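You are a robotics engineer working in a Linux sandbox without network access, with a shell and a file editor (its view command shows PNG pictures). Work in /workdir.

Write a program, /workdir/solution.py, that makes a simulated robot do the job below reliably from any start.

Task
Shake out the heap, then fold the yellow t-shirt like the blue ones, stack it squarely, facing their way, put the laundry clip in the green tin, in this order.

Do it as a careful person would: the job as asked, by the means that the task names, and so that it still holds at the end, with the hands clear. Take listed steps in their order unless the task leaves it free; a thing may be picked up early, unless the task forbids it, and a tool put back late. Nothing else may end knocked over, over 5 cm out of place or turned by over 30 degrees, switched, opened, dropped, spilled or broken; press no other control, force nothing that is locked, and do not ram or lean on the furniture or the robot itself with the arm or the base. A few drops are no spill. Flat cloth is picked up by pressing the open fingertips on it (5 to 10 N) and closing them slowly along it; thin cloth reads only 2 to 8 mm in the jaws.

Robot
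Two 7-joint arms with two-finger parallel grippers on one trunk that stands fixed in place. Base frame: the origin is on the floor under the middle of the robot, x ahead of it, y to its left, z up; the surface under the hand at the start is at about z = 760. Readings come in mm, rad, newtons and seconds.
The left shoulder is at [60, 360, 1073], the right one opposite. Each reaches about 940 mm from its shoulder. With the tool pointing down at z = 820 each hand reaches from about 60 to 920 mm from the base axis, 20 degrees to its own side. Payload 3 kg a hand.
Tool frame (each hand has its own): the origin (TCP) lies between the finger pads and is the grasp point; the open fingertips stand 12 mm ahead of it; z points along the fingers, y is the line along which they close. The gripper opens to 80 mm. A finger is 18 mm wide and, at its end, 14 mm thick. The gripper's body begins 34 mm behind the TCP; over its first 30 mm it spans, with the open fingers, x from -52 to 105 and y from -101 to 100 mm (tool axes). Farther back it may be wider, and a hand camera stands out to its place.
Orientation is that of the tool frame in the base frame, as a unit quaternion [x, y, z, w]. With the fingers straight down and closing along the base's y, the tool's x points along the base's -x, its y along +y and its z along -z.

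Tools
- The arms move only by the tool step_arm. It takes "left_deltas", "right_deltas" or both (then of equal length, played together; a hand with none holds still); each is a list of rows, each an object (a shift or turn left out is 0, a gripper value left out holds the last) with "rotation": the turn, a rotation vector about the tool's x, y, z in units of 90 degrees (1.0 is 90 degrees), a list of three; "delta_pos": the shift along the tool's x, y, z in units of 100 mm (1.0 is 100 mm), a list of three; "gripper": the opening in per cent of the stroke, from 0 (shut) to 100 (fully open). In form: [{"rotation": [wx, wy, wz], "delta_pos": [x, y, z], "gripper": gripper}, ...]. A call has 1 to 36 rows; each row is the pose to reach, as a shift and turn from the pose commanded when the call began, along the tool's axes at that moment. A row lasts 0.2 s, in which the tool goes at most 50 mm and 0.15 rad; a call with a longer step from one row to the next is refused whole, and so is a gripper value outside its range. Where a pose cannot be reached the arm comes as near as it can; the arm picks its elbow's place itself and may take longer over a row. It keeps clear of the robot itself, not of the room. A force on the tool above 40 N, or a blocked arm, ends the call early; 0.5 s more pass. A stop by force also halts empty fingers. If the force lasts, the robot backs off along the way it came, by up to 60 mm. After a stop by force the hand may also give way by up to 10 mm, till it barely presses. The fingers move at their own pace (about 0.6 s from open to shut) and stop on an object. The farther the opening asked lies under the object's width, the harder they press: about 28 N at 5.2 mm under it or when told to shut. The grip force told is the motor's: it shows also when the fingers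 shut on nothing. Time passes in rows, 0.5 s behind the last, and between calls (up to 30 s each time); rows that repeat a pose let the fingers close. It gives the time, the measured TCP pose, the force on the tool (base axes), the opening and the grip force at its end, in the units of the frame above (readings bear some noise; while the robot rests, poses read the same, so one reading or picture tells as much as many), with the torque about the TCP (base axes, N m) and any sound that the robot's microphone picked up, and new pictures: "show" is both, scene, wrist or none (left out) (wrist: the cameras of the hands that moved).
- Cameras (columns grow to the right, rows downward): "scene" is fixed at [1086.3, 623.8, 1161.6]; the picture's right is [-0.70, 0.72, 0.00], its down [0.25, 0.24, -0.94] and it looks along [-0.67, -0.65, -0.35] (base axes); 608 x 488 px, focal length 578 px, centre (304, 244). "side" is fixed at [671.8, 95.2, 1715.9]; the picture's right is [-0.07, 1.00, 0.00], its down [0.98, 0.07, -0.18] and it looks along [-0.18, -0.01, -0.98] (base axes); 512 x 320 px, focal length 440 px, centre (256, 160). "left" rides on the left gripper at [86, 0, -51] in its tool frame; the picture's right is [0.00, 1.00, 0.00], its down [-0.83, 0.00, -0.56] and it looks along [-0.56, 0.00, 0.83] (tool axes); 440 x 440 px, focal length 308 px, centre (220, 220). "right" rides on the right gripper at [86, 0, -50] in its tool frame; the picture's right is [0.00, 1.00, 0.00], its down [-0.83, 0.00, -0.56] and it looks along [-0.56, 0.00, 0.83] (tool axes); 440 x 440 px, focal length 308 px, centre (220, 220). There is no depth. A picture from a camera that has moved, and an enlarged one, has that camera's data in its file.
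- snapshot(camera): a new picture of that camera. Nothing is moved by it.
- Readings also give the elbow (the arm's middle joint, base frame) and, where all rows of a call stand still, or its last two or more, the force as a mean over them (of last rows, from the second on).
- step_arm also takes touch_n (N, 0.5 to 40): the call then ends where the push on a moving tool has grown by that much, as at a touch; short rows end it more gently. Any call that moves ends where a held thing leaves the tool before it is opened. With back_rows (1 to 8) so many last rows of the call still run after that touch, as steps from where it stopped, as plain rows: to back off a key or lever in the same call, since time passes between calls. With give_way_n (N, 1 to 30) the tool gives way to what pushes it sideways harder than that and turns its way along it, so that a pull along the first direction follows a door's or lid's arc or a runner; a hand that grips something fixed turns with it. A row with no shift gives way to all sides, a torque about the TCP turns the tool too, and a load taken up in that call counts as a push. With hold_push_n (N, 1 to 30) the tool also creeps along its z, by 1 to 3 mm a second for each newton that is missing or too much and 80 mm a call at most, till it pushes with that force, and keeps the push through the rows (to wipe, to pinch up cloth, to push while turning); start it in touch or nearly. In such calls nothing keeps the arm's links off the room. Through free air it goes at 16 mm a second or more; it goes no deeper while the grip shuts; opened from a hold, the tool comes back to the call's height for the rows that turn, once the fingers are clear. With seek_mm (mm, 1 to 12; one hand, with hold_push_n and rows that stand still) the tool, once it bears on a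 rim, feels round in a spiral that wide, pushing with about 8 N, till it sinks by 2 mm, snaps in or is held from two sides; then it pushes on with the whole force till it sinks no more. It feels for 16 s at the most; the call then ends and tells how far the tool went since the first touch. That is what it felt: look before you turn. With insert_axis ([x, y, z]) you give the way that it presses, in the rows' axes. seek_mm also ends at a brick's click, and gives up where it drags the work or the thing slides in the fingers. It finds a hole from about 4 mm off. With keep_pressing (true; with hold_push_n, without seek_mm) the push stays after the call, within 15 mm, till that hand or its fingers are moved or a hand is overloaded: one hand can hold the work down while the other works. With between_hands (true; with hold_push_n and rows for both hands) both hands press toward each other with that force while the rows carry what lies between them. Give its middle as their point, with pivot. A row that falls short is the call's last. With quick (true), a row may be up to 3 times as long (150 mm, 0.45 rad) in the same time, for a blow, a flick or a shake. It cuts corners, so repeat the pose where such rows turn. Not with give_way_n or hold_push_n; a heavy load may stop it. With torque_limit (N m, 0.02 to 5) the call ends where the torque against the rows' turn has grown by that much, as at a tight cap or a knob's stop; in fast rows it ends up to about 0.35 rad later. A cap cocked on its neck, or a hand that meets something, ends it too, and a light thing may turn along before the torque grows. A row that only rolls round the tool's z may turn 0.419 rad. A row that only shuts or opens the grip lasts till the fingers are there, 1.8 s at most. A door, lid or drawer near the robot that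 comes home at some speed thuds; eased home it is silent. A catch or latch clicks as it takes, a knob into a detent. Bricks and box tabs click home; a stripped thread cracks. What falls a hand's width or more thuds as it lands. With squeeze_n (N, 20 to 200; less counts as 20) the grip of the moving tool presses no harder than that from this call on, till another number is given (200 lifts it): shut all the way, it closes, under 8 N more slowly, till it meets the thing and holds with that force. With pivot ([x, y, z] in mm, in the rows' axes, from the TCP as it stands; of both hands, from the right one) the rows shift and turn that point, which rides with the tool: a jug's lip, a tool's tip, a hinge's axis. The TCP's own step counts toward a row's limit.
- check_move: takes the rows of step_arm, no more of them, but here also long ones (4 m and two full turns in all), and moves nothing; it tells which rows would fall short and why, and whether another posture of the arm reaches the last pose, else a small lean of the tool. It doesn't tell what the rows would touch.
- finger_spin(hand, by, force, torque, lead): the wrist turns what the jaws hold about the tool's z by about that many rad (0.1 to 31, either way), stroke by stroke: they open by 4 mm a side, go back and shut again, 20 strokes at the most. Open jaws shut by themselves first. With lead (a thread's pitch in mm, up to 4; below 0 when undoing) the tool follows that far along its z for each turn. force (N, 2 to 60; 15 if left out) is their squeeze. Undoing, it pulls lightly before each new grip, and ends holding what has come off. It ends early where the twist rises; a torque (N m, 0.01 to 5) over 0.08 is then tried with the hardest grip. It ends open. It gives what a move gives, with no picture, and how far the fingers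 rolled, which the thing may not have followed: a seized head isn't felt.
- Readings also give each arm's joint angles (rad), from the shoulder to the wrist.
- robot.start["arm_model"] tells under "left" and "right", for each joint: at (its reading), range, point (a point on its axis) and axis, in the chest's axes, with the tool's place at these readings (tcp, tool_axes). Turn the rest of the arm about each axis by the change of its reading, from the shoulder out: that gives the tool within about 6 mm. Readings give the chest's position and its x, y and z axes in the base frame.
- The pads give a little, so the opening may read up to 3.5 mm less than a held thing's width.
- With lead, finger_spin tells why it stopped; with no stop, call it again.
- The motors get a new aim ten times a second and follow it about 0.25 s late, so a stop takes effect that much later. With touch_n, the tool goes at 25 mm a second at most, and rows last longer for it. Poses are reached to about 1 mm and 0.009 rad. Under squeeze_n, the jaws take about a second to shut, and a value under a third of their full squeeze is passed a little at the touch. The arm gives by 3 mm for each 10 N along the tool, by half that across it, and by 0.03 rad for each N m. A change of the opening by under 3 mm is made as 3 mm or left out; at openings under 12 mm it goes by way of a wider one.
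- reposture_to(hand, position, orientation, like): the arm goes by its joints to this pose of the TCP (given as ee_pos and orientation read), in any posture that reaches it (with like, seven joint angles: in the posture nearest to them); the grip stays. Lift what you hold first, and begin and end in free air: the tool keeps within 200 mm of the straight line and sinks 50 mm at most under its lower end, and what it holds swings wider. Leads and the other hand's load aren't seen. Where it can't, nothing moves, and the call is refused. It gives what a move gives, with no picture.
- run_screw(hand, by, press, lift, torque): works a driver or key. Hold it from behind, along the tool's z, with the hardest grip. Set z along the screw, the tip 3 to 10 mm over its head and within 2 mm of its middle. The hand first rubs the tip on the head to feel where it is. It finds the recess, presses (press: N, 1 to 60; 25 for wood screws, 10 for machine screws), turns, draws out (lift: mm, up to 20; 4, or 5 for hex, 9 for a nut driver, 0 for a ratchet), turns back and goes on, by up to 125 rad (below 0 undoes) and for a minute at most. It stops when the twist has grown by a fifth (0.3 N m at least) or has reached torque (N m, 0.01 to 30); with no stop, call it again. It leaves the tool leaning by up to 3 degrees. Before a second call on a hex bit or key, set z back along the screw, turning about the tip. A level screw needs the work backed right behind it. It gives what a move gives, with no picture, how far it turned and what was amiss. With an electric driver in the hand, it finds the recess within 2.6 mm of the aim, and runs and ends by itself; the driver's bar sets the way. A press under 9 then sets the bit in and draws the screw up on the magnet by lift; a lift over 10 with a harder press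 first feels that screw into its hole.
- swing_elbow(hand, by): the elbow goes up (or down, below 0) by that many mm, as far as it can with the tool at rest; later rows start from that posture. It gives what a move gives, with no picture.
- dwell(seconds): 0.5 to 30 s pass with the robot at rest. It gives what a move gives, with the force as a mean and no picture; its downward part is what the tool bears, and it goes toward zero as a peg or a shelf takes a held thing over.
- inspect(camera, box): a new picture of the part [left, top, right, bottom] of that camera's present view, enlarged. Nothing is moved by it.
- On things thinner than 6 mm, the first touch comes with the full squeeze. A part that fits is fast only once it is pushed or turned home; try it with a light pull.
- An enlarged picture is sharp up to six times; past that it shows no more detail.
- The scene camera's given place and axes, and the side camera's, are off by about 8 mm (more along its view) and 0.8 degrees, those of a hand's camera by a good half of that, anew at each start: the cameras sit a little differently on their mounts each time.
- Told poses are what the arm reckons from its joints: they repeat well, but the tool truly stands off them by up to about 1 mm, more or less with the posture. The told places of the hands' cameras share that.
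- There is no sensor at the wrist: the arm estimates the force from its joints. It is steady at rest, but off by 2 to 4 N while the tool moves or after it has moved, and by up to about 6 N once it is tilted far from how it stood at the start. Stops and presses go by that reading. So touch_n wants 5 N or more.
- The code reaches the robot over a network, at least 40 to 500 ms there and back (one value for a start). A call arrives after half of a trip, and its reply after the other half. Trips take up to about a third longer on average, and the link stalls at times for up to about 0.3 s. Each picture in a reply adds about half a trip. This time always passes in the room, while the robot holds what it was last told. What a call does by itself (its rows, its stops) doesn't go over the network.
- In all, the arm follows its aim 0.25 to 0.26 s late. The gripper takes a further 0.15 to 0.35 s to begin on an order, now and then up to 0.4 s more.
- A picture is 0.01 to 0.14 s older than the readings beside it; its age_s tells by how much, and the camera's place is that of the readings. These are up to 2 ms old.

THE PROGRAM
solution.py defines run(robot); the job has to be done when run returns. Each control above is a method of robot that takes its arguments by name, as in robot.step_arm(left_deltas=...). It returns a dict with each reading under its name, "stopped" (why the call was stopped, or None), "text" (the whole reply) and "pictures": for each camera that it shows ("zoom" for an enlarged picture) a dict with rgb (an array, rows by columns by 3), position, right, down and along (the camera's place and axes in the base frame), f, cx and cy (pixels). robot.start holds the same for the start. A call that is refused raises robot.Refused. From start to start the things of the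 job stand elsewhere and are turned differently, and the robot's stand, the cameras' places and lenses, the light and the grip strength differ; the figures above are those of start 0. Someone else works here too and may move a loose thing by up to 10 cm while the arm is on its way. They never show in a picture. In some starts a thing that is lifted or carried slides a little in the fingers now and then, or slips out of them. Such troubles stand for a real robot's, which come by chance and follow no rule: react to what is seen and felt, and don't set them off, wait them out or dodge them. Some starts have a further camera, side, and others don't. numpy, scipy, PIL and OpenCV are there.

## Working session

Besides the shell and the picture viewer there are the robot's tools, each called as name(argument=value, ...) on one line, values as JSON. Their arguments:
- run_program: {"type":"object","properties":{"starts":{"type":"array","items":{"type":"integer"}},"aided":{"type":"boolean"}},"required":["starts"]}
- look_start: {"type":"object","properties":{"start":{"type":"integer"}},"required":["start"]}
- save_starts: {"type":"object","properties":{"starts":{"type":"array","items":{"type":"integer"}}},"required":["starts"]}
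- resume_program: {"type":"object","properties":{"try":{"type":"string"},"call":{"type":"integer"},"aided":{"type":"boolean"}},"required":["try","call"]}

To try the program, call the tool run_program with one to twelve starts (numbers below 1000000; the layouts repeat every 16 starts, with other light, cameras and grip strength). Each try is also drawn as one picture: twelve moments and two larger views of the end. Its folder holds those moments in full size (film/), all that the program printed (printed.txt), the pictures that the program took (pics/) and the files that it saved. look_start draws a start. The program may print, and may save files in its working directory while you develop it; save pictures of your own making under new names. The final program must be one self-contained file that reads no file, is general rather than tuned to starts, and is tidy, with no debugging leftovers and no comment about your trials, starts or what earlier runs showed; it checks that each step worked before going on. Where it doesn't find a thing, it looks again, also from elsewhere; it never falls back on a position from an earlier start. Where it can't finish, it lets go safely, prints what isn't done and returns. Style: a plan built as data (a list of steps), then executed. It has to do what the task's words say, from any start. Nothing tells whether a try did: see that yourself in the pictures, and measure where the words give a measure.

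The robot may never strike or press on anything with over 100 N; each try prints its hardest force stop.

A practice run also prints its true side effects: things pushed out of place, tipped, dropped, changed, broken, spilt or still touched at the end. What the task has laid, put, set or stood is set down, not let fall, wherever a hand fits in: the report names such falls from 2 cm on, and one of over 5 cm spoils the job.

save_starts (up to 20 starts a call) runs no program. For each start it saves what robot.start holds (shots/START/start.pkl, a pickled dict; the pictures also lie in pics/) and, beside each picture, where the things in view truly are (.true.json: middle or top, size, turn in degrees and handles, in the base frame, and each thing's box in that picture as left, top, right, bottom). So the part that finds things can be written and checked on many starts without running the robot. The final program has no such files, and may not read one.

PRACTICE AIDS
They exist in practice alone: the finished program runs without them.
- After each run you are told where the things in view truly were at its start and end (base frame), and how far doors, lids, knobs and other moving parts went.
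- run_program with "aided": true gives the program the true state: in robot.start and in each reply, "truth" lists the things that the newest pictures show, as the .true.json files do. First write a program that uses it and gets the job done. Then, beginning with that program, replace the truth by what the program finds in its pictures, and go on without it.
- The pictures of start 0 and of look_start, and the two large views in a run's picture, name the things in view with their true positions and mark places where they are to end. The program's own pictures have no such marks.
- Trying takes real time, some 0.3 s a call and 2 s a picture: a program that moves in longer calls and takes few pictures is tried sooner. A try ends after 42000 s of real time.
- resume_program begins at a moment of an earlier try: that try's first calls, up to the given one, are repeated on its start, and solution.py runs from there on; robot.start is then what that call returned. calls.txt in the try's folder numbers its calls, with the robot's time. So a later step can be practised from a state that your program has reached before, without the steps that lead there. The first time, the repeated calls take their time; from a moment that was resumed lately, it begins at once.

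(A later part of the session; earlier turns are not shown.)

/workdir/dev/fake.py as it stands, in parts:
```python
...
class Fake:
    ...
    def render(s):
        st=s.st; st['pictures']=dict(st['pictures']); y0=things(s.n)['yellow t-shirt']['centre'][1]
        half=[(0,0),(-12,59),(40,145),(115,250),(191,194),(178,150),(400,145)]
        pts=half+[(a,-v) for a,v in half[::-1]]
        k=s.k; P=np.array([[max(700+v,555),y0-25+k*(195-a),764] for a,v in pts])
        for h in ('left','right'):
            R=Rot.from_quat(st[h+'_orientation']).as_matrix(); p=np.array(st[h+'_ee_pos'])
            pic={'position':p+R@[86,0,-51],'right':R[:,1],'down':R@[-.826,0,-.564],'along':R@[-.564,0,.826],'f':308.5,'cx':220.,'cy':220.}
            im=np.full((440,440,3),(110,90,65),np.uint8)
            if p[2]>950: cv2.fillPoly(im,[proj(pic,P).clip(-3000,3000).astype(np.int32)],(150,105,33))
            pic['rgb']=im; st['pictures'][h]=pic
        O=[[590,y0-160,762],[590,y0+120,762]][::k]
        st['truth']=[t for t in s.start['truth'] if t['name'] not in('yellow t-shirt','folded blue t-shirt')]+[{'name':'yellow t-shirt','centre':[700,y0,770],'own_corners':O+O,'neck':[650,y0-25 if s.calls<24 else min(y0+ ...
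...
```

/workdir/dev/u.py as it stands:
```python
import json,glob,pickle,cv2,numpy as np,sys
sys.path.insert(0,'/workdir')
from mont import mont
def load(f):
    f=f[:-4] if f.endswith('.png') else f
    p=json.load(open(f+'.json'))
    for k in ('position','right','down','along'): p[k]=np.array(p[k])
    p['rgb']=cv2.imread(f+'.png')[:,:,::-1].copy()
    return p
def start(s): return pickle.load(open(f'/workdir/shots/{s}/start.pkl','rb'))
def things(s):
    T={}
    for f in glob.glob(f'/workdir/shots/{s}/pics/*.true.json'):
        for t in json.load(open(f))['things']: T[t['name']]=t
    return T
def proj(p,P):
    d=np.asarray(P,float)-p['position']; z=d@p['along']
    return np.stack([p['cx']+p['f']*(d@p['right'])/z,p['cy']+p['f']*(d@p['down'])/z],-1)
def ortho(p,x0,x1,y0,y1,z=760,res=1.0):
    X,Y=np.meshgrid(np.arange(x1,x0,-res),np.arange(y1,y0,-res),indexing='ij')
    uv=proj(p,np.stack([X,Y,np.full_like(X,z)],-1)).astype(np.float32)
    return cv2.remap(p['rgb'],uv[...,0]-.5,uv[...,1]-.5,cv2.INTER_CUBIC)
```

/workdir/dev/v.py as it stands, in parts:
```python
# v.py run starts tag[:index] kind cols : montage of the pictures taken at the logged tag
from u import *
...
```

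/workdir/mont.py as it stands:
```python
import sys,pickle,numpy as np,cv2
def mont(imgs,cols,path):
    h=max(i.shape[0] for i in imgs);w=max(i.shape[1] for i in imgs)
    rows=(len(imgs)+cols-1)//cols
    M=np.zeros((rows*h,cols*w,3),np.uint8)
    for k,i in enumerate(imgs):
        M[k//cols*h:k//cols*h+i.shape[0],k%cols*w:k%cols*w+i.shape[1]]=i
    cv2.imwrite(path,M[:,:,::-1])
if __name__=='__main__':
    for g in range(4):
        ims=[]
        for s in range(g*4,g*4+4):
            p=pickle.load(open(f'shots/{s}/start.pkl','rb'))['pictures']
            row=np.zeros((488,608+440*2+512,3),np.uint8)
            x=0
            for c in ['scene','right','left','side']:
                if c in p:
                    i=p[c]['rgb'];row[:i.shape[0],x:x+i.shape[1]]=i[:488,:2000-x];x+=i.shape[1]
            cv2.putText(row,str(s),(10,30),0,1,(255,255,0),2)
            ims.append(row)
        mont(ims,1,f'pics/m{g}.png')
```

View /workdir/pics/a.png

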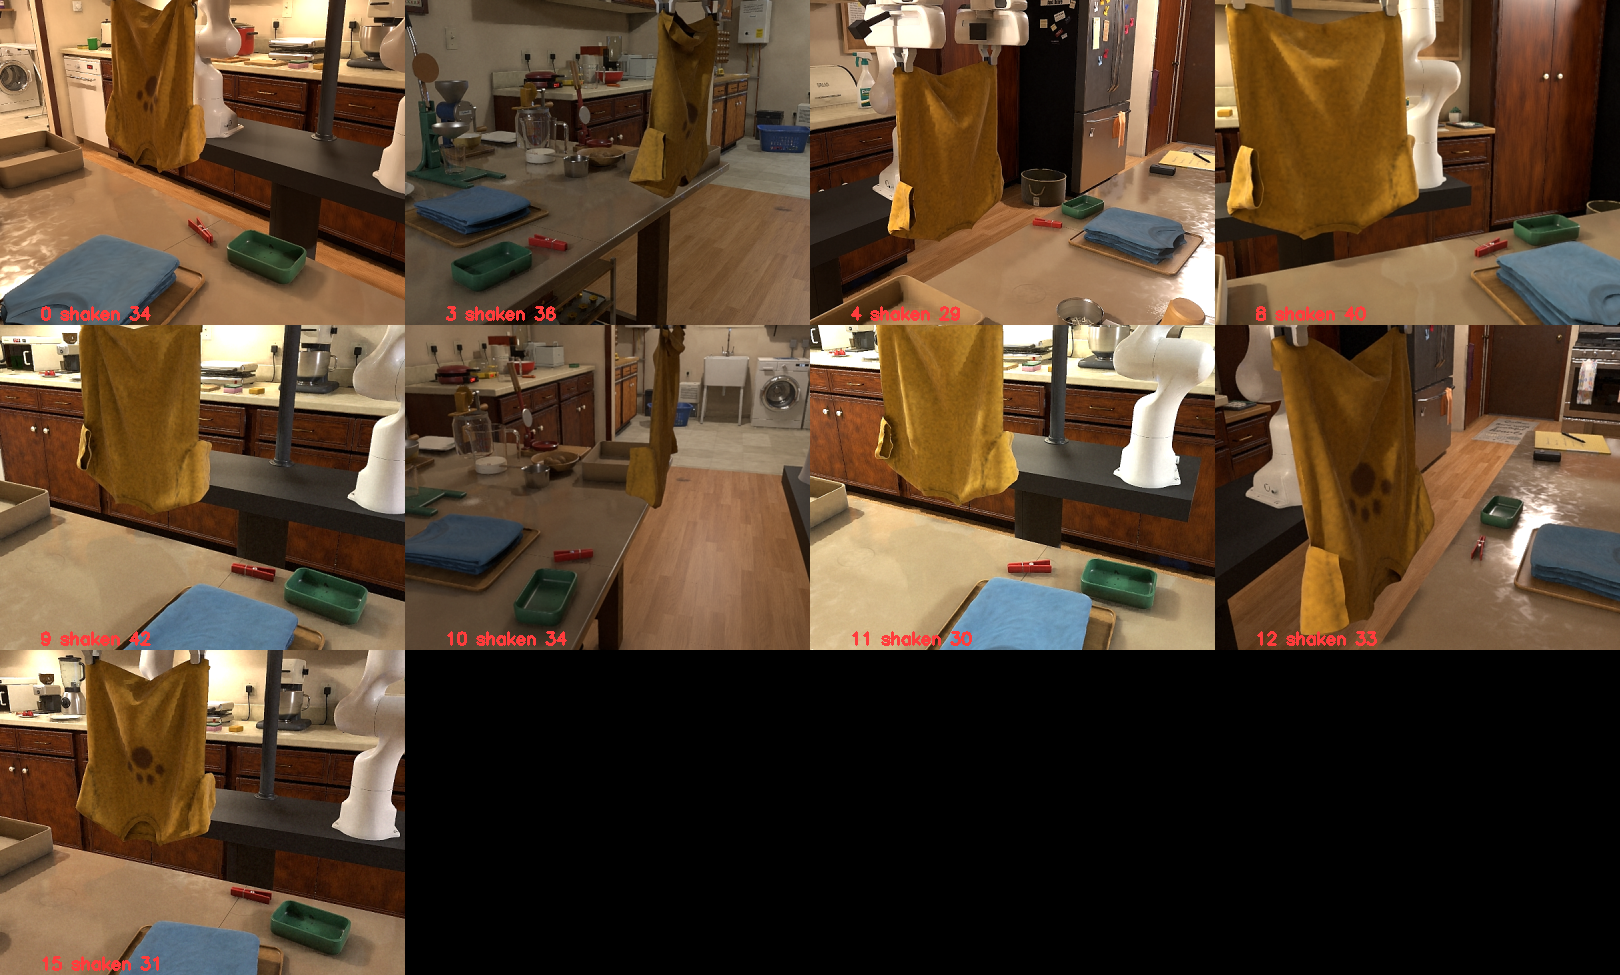

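```bash
cd /workdir/dev; python3 v.py 015 trail:1,shaken:1 left 6 1.65; cp ../pics/a.png ../pics/b.png; python3 v.py 015 trail:0 left 5 1.65
```

```text
18
10
```

View /workdir/pics/b.png

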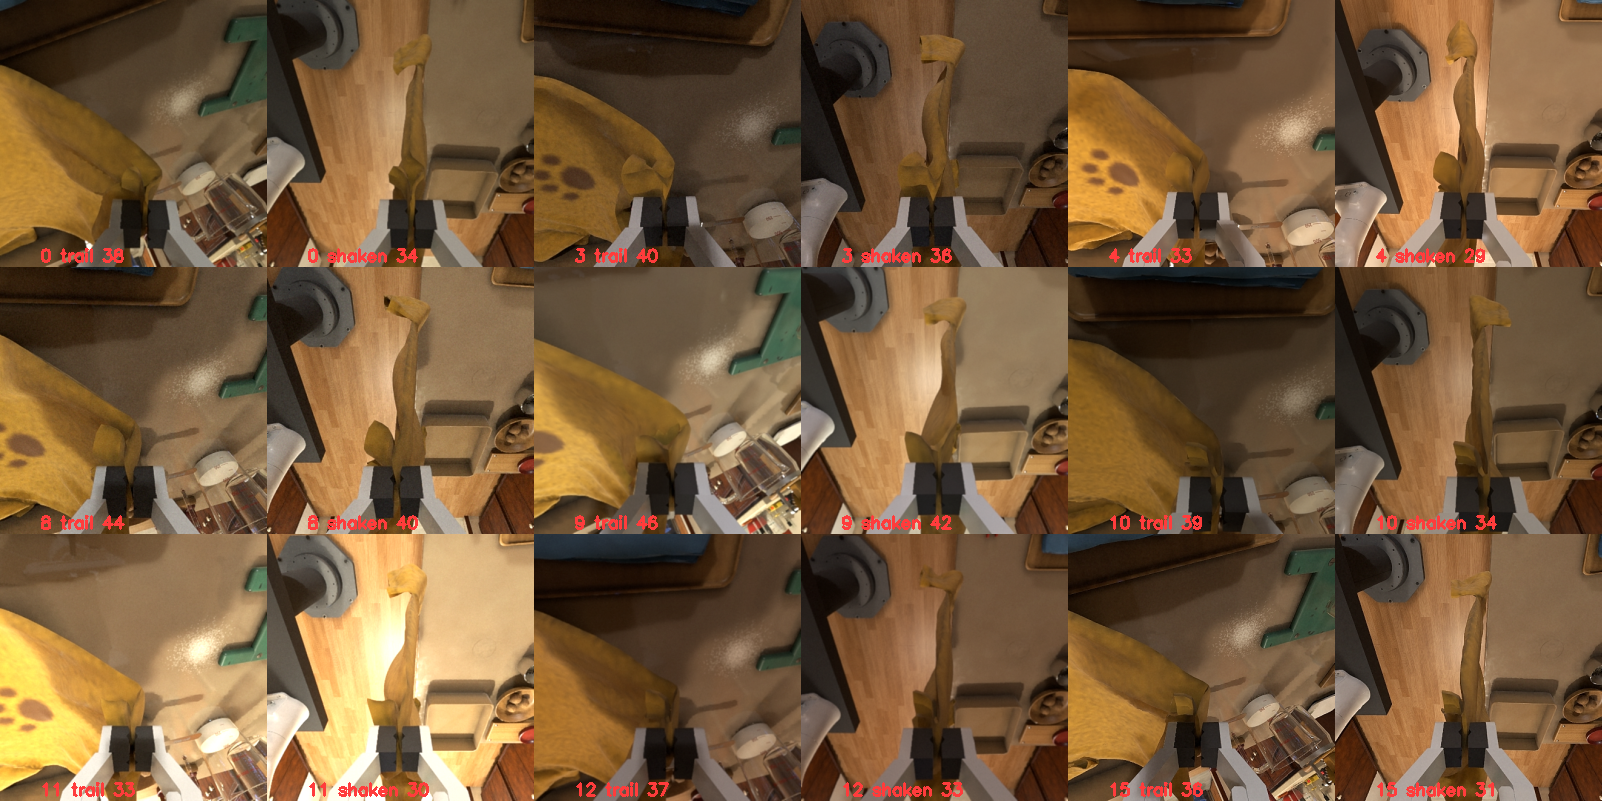

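```bash
cd /workdir/runs; grep -h "CHECK C " 016_start*/log.txt | sort | uniq -c | sort -rn | head -20; grep -H "^rim" 015_start*/log.txt; cat 016_start4/log.txt | grep -v own | cut -c1-250 | head -60; ls 006_start4 006_start4/pics | head -40
```

```text
      8 CHECK C up -40 3 every row is in reach
      8 CHECK C up -0 3 every row is in reach
      7 CHECK C 15 -8 6 every row is in reach
      1 CHECK C 22 -8 6 every row is in reach
      1 CHECK C 15 -8 6 left row 4 meet the other arm; short by 12.0 mm and 0.0 rad)
015_start0/log.txt:rim -355.0
015_start1/log.txt:rim -151.0
015_start10/log.txt:rim -130.0
015_start11/log.txt:rim -270.0
015_start12/log.txt:rim -277.0
015_start15/log.txt:rim -362.0
015_start2/log.txt:rim -174.0
015_start3/log.txt:rim -158.0
015_start4/log.txt:rim -115.0
015_start8/log.txt:rim -233.0
015_start9/log.txt:rim -353.0
var 150 15 30 20
look      t=2.2 real=6 L [650, 275, 1079] 9.2 [-1, 0, 1] R [650, -55, 1080] 9.2 [2, -2, -1] 
hang      t=3.9 real=11 L [660, 240, 1031] 9.2 [0, 2, 0] R [659, -20, 1031] 9.2 [2, 0, -2] 
CHECK turn1 -0 8 every row is in reach
CHECK turn1 -40 8 every row is in reach
turn1     t=8.9 real=26 L [785, 179, 990] 9.2 [0, 1, -1] R [525, 180, 989] 9.2 [0, 0, -1] 
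      joints ([-0.16, 0.73, 0.48, 1.33, 0.04, 1.07, -2.97], [328, 365, 1259]) ([0.84, 0.4, 0.04, 1.95, 0.42, 0.24, 0.56], [189, -209, 1332])
CHECK lay1 -0 5 every row is in reach
CHECK lay1 -40 5 every row is in reach
lay1      t=12.8 real=38 L [785, -54, 841] 9.2 [0, 2, 0] R [526, -55, 840] 9.2 [0, 2, -1] 
      joints ([0.36, 1.19, 0.29, 0.86, -0.23, 0.9, -2.57], [352, 223, 1115]) ([1.22, 0.45, -0.58, 2.38, 0.08, 0.11, 0.65], [170, -187, 1327])
apart     t=15.3 real=47 L [650, 275, 1080] 9.2 [0, 1, 0] R [650, -56, 1080] 9.2 [4, -2, -2] 
      joints ([0.09, 0.14, 0.05, 1.87, -0.01, 1.13, -1.42], [183, 344, 1375]) ([0.88, 0.39, -0.48, 1.56, 0.19, 1.24, -1.21], [210, -238, 1337])
hang      t=16.2 real=51 L [660, 240, 1032] 9.2 [0, 1, 2] R [660, -20, 1032] 9.2 [1, -1, 1] 
CHECK turn-1 -0 8 every row is in reach
CHECK turn-1 -40 8 every row is in reach
turn-1    t=22.0 real=69 L [525, 180, 990] 9.2 [1, 1, 1] R [785, 180, 990] 9.2 [1, 0, 1] 
      joints ([0.18, -0.14, 0.17, 2.55, 1.0, 0.47, -0.43], [95, 340, 1396]) ([0.58, 1.08, 0.09, 0.85, 0.31, 0.55, -2.68], [321, -180, 1151])
CHECK lay-1 -0 5 every row is in reach
CHECK lay-1 -40 5 every row is in reach
lay-1     t=25.1 real=80 L [525, -56, 840] 9.2 [0, 1, 0] R [785, -54, 840] 9.2 [1, -1, 1] 
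      joints ([1.32, 0.59, -0.55, 2.11, 0.1, 0.28, 0.8], [160, 143, 1296]) ([0.42, 1.06, -0.06, 1.01, 0.16, 1.05, -2.83], [351, -236, 1155])
apart     t=27.8 real=87 L [650, 275, 1080] 9.2 [0, 0, 0] R [650, -55, 1080] 9.2 [0, -1, -1] 
      joints ([0.62, 0.16, -0.51, 1.87, 0.09, 1.14, -1.49], [182, 321, 1374]) ([0.78, 0.38, -0.36, 1.56, 0.14, 1.23, -1.17], [213, -249, 1339])
CHECK C 15 -8 6 every row is in reach
C         t=31.3 real=98 L [743, 118, 930] 9.2 [0, 2, 1] R [743, -27, 930] 9.2 [1, 1, -3] 
      joints ([-0.26, 0.76, 0.66, 1.56, -0.06, 0.84, -1.3], [328, 378, 1256]) ([0.69, 0.93, -0.35, 1.05, 0.16, 1.27, -1.16], [309, -192, 1201])
CHECK C up -0 3 every row is in reach
CHECK C up -40 3 every row is in reach
C up      t=34.6 real=107 L [650, 118, 1150] 9.2 [0, 2, 0] R [651, -28, 1150] 9.2 [3, 1, 0] 
      joints ([-0.36, 0.25, 0.77, 1.66, 0.08, 1.2, -1.21], [206, 353, 1365]) ([0.66, 0.31, -0.26, 1.5, 0.33, 1.24, -1.24], [208, -269, 1350])
CHECK turnC -0 8 every row is in reach
CHECK turnC -40 8 every row is in reach
turnC     t=39.8 real=118 L [755, 223, 1160] 9.2 [1, 2, 0] R [611, 222, 1160] 9.2 [1, -2, -2] 
      joints ([-0.28, 0.78, 0.82, 0.86, -0.29, 1.72, -2.81], [329, 373, 1257]) ([1.15, 0.47, -0.4, 1.52, 0.62, 0.44, 0.55], [176, -180, 1320])
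CHECK apex -0 5 right row 5 the arm is stretched; short by 12.0 mm and 0.192 rad)
CHECK apex -40 6 right row 5, 6 the arm is stretched; short by 8.0 mm and 0.122 rad)
apex FAIL t=44.2 real=130 L [756, 380, 1003] 9.2 [1, 1, 2] R [610, 376, 1005] 9.2 [1, 0, 0] 
      ! right hand out of reach, approached as far as the arm can: row 12 (row 12: the arm is stretched; short by 3.0 mm and 0.105 rad)
      joints ([-0.6, 0.81, 0.81, 1.25, -0.33, 1.44, -3.02], [315, 463, 1247]) ([0.83, 1.56, 0.87, 0.46, -0.01, -0.32, 0.24], [227, -84, 1022])
CHECK end -0 5 every row is in reach
CHECK end -40 5 every row is in reach
end       t=48.6 real=139 L [755, 210, 873] 9.2 [-1, 1, 1] R [610, 212, 871] 9.2 [0, -1, -1] 
      joints ([-0.24, 0.96, 0.67, 1.27, -0.52, 1.27, -2.69], [360, 380, 1200]) ([1.03, 0.86, -0.2, 1.55, 0.81, 0.12, 0.29], [224, -117, 1218])
apart     t=51.7 real=146 L [649, 273, 1083] 9.2 [0, 0, -1] R [650, -56, 1081] 9.2 [1, 0, 1] 
      joints ([-0.48, 0.17, 0.66, 1.87, -0.11, 1.14, -1.35], [187, 369, 1373]) ([0.48, 0.36, -0.0, 1.56, 0.0, 1.23, -1.1], [227, -273, 1339])
006_start4:
calls.txt
film
film.png
log.txt
pics
printed.txt
solution.py

006_start4/pics:
000_left.json
000_left.png
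000_right.json
000_right.png
000_scene.json
000_scene.png
000_side.json
000_side.png
001_left.json
001_left.png
001_right.json
001_right.png
002_left.json
002_left.png
002_right.json
002_right.png
004_left.json
004_left.png
004_right.json
004_right.png
005_left.json
005_left.png
005_right.json
005_right.png
006_left.json
006_left.png
006_right.json
006_right.png
010_left.json
010_left.png
```

```bash
cd /workdir/dev; cat > t9.py <<'E'
from u import *
ims=[]
for s in range(16):
    st=start(s); y0=things(s)['yellow t-shirt']['centre'][1]
    p=st['pictures']['scene']; ims.append(cv2.resize(np.clip(p['rgb']*1.2,0,255).astype(np.uint8),(400,321),interpolation=cv2.INTER_AREA)); cv2.putText(ims[-1],str(s),(5,25),0,.8,(255,0,0),2)
mont(ims,4,'/workdir/pics/a.png')
E
python3 t9.py; sed -n 1,14p ../runs/006_start4/log.txt | cut -c1-150; python3 - <<'E'
from u import *
for s in range(16):
    T=things(s); print(s,[(n,[int(v) for v in T[n]['centre']],T[n].get('size')) for n in ('tee tin',) if n in T], [round(v) for v in start(s)['left_ee_pos']], [round(v) for v in start(s)['right_ee_pos']])
E
```

```text
var 0
survey    t=2.6 real=12 L [659, 548, 1121] 79.9 [0, 0, 0] R [639, -183, 1120] 79.9 [2, -1, -1] 
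      own [[765, 147, 762], [710, 140, 761], [671, 241, 761], [746, 75, 761]] neck [614, 167, 762] open 0.2 top 884.0
survey    t=5.2 real=23 L [660, 397, 1120] 79.9 [0, 2, 1] R [640, -73, 1120] 79.9 [0, -1, 0] 
      own [[765, 147, 762], [710, 140, 761], [671, 241, 761], [746, 75, 761]] neck [614, 167, 762] open 0.2 top 884.0
survey    t=7.6 real=35 L [760, 447, 1100] 79.9 [0, 0, 0] R [680, 27, 1100] 79.9 [2, -1, -2] 
      own [[765, 147, 762], [710, 140, 761], [671, 241, 761], [746, 75, 761]] neck [614, 167, 762] open 0.2 top 884.0
gap -94.0 338.0 ['yellow t-shirt', 'laundry clip', 'tee tin', 'shallow wicker basket', 'green tin', 'folded blue t-shirt', 'low', 'flat wooden tray', 
look      t=10.1 real=46 L [602, 522, 1080] 79.9 [-1, 2, 0] R [611, -9, 1080] 79.9 [-1, 0, -1] 
      own [[765, 147, 762], [710, 140, 761], [671, 241, 761], [746, 75, 761]] neck [614, 167, 762] open 0.2 top 884.0
look      t=12.9 real=60 L [722, 250, 1079] 79.9 [-1, 0, 0] R [600, -276, 1080] 79.9 [0, 1, -2] 
      own [[765, 147, 762], [710, 140, 761], [671, 241, 761], [746, 75, 761]] neck [614, 167, 762] open 0.2 top 884.0
grasp_tip left [664. 251.] (np.float64(74.13910524340093), array([650., 217.]), np.float64(-40.0), 0)
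over      t=14.7 real=82 L [652, 214, 830] 40.0 [0, 1, 0] R [600, -275, 1080] 79.9 [1, 1, 0] Traceback (most recent call last):
  File "<stdin>", line 3, in <module>
KeyError: 'centre'
```

View /workdir/pics/a.png

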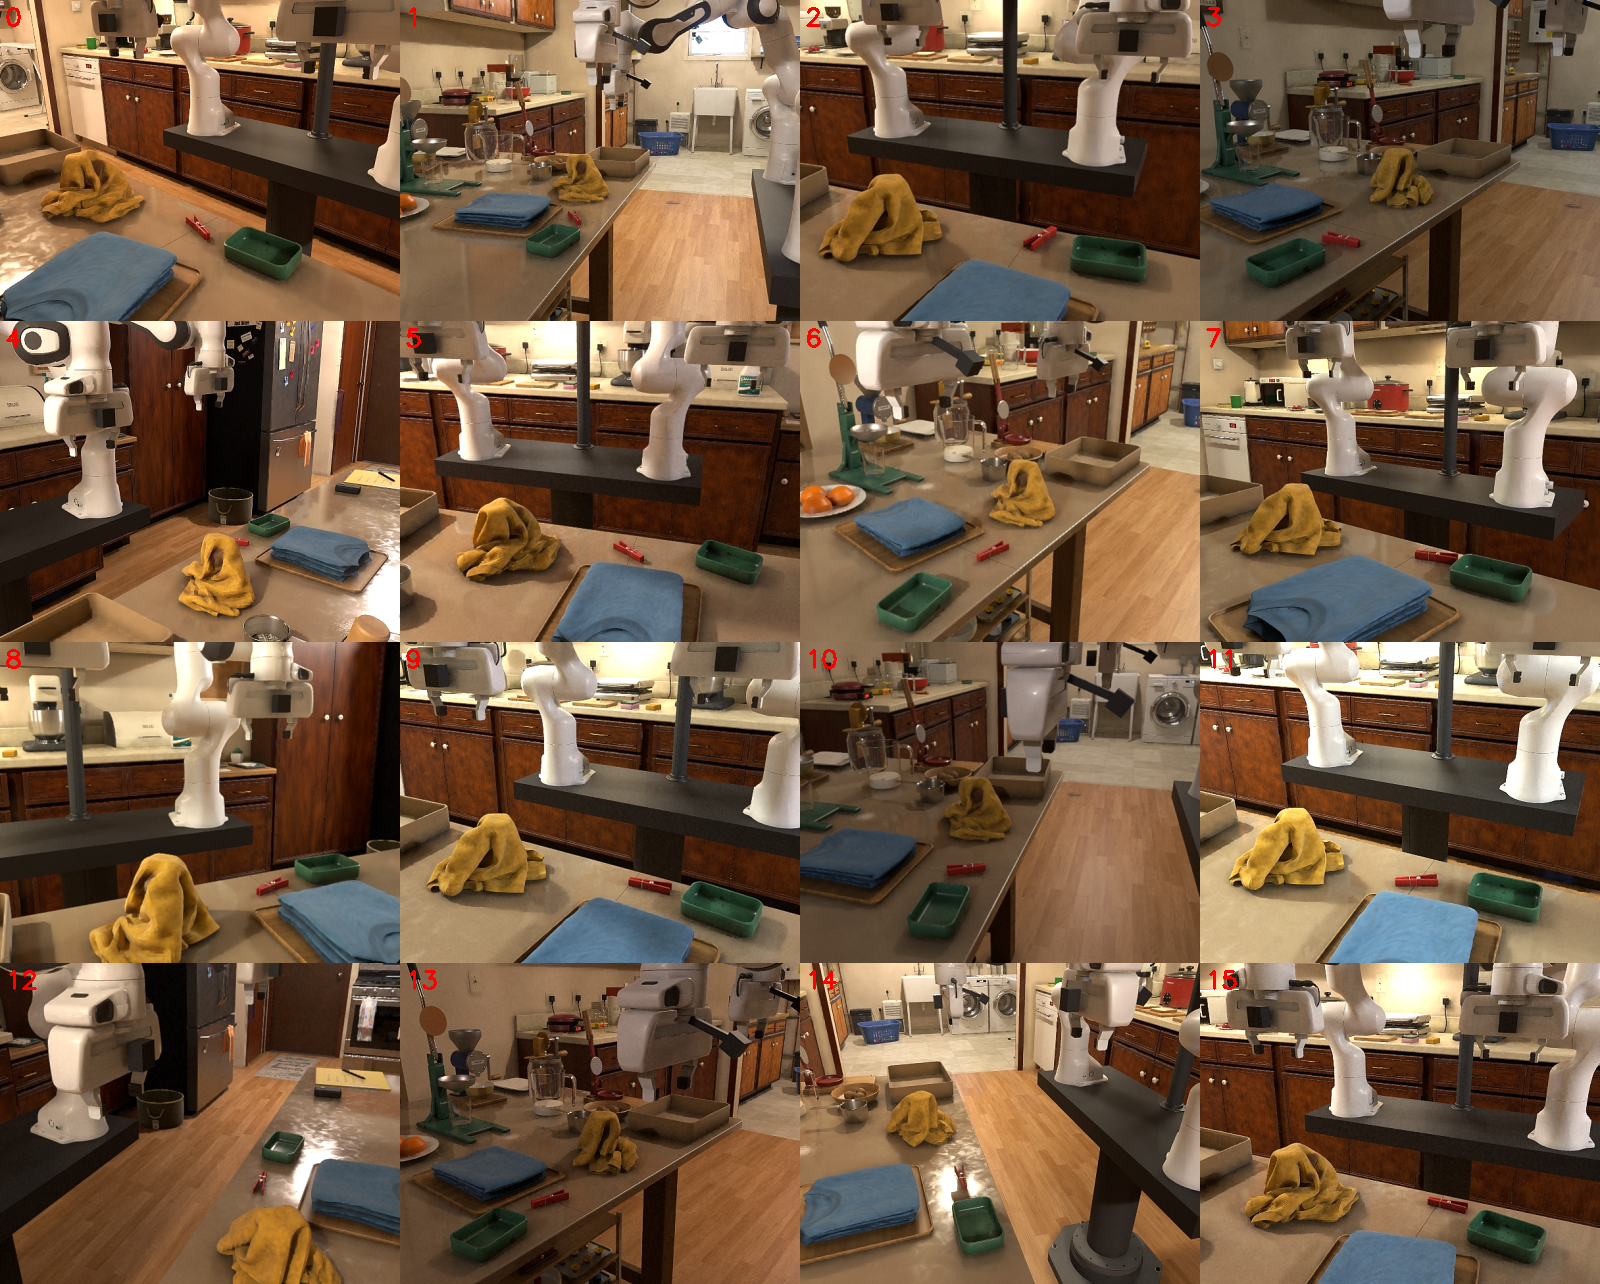

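```bash
cd /workdir/dev; cat > t9.py <<'E'
from u import *
ims=[]
for s in (0,1,3,4,6,8,9,11):
    for f in ('001_left','002_left','002_right','004_left'):
        p=load(f'/workdir/runs/006_start{s}/pics/{f}'); im=cv2.resize(p['rgb'],(200,200),interpolation=cv2.INTER_AREA); cv2.putText(im,f'{s} {f}',(5,15),0,.45,(255,0,0),1); ims.append(im)
mont(ims,8,'/workdir/pics/a.png')
ims=[]
for s in (0,1,3,4,8,9,10,11,12,15):
    r=[ortho(load(f'/workdir/runs/015_start{s}/pics/001_{c}'),500,960,things(s)['yellow t-shirt']['centre'][1]-400,things(s)['yellow t-shirt']['centre'][1]+380,760,2) for c in ('left','right')]
    ims.append(np.hstack(r))
mont(ims,2,'/workdir/pics/b.png')
E
python3 t9.py; cat ../runs/006_start4/pics/001_left.json | head -40 | tr -d ' \n'; echo; cat ../runs/006_start4/pics/002_right.json | tr -d ' \n'
```

```text
{"position":[571.9,548.4,1171.3],"right":[0.0004,1.0,-0.0008],"down":[0.8273,0.0002,0.5618],"along":[0.5618,-0.001,-0.8273],"f":308.5,"cx":220.0,"cy":220.0,"age_s":0.033}
{"position":[555.5,-72.5,1169.8],"right":[0.0006,1.0,-0.0009],"down":[0.8269,0.0,0.5623],"along":[0.5623,-0.0011,-0.8269],"f":308.5,"cx":220.0,"cy":220.0,"age_s":0.043}Traceback (most recent call last):
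  File "/workdir/dev/t9.py", line 5, in <module>
    p=load(f'/workdir/runs/006_start{s}/pics/{f}'); im=cv2.resize(p['rgb'],(200,200),interpolation=cv2.INTER_AREA); cv2.putText(im,f'{s} {f}',(5,15),0,.45,(255,0,0),1); ims.append(im)
  File "/workdir/dev/u.py", line 6, in load
    p=json.load(open(f+'.json'))
                ~~~~^^^^^^^^^^^
FileNotFoundError: [Errno 2] No such file or directory: '/workdir/runs/006_start0/pics/004_left.json'
```

View /workdir/pics/a.png

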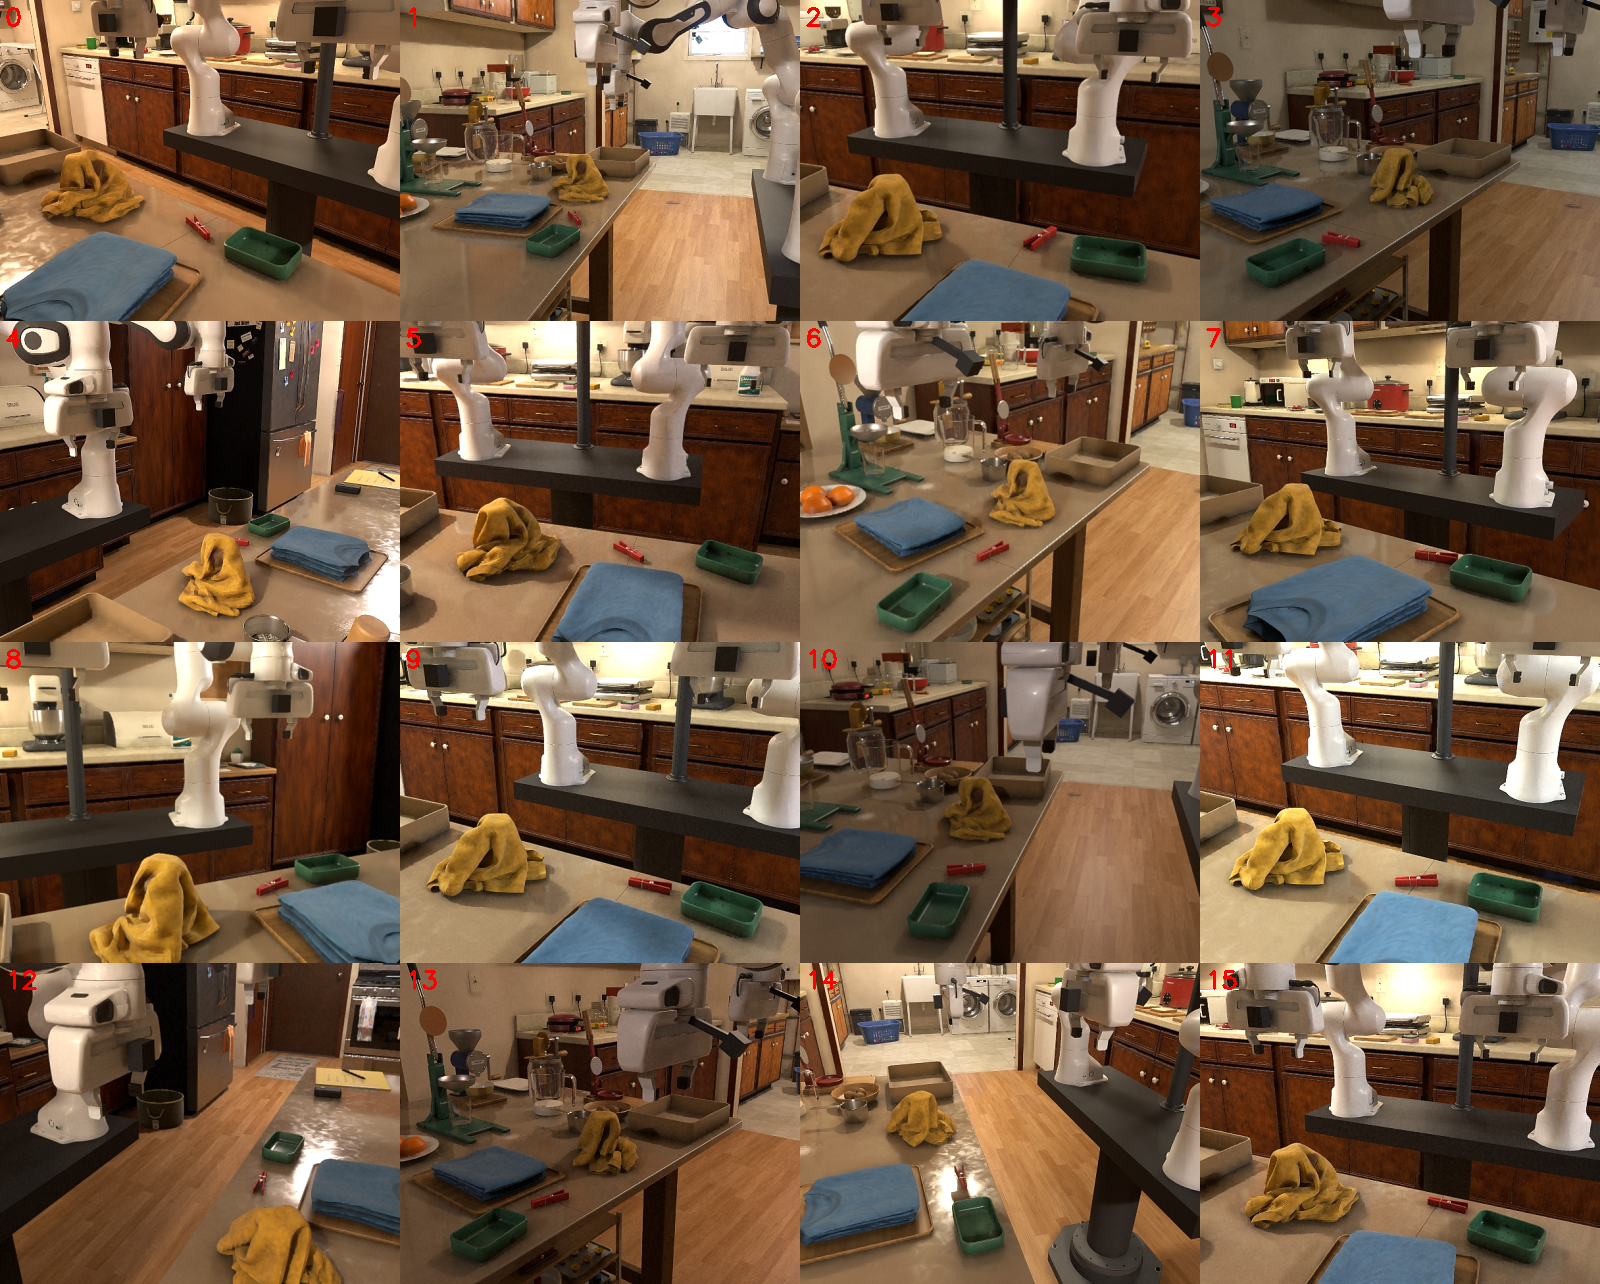

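View /workdir/pics/b.png

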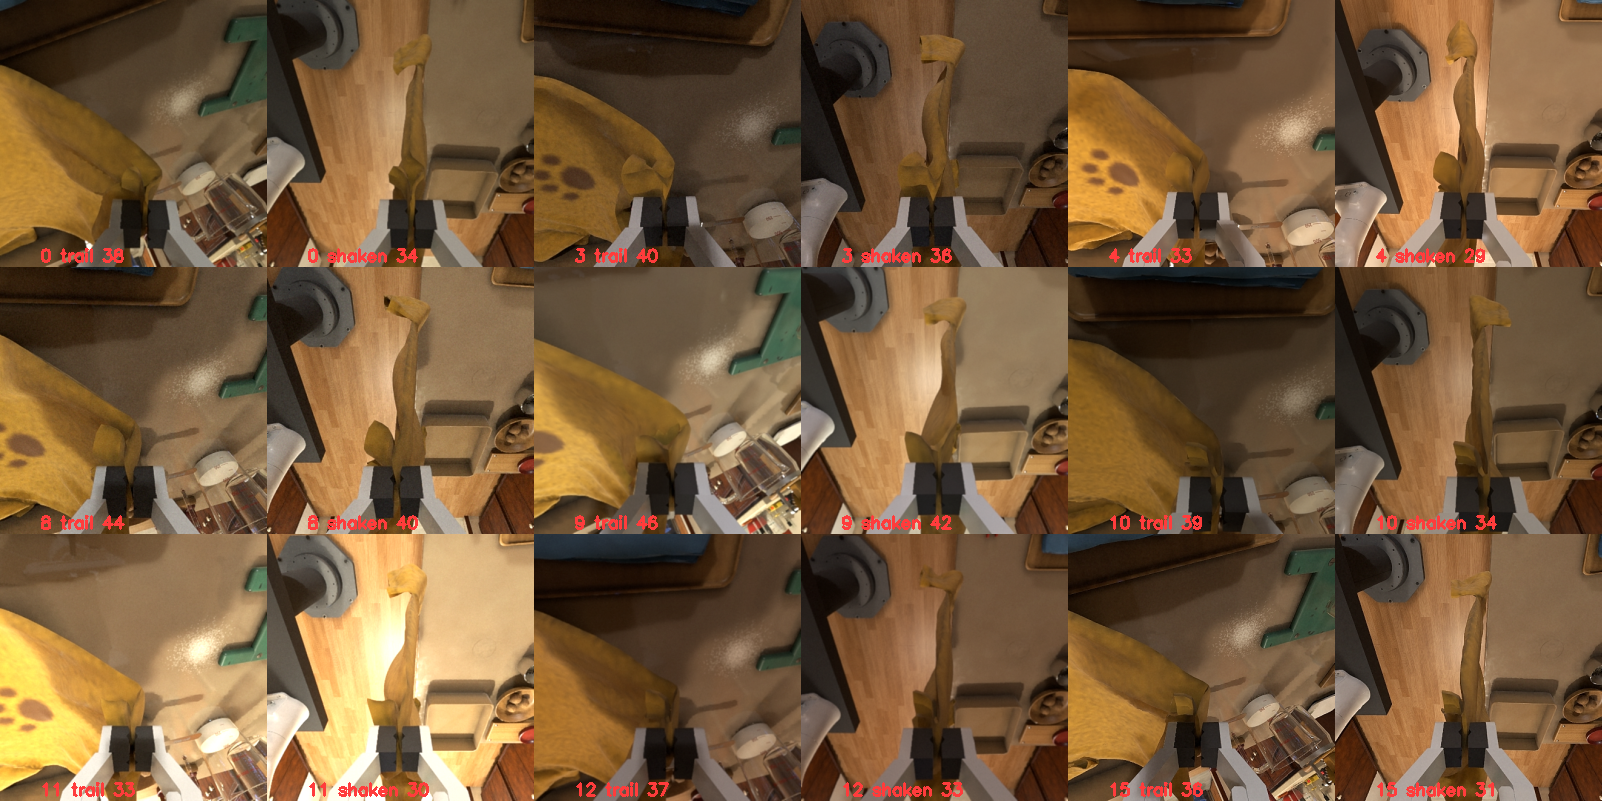

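```bash
cd /workdir/dev; cat > t9.py <<'E'
from u import *
ims=[]
for s in (0,1,3,4,6,8,9,11):
    for f in [g[-14:-5].split('/')[-1] if 'left' in g else g[-14:-5] for g in sorted(glob.glob(f'/workdir/runs/006_start{s}/pics/00[1-4]_*t.json')) if 'true' not in g][:4]:
        p=load(f'/workdir/runs/006_start{s}/pics/{f.strip("/")}'); im=cv2.resize(p['rgb'],(200,200),interpolation=cv2.INTER_AREA); cv2.putText(im,f'{s} {f}',(5,15),0,.45,(255,0,0),1); ims.append(im)
mont(ims,8,'/workdir/pics/a.png')
ims=[]
for s in (0,1,3,4,8,9,10,11,12,15):
    r=[ortho(load(f'/workdir/runs/015_start{s}/pics/001_{c}'),500,960,things(s)['yellow t-shirt']['centre'][1]-400,things(s)['yellow t-shirt']['centre'][1]+380,760,2) for c in ('left','right')]
    ims.append(np.hstack(r))
mont(ims,2,'/workdir/pics/b.png')
E
python3 t9.py && echo ok
```

```text
ok
```

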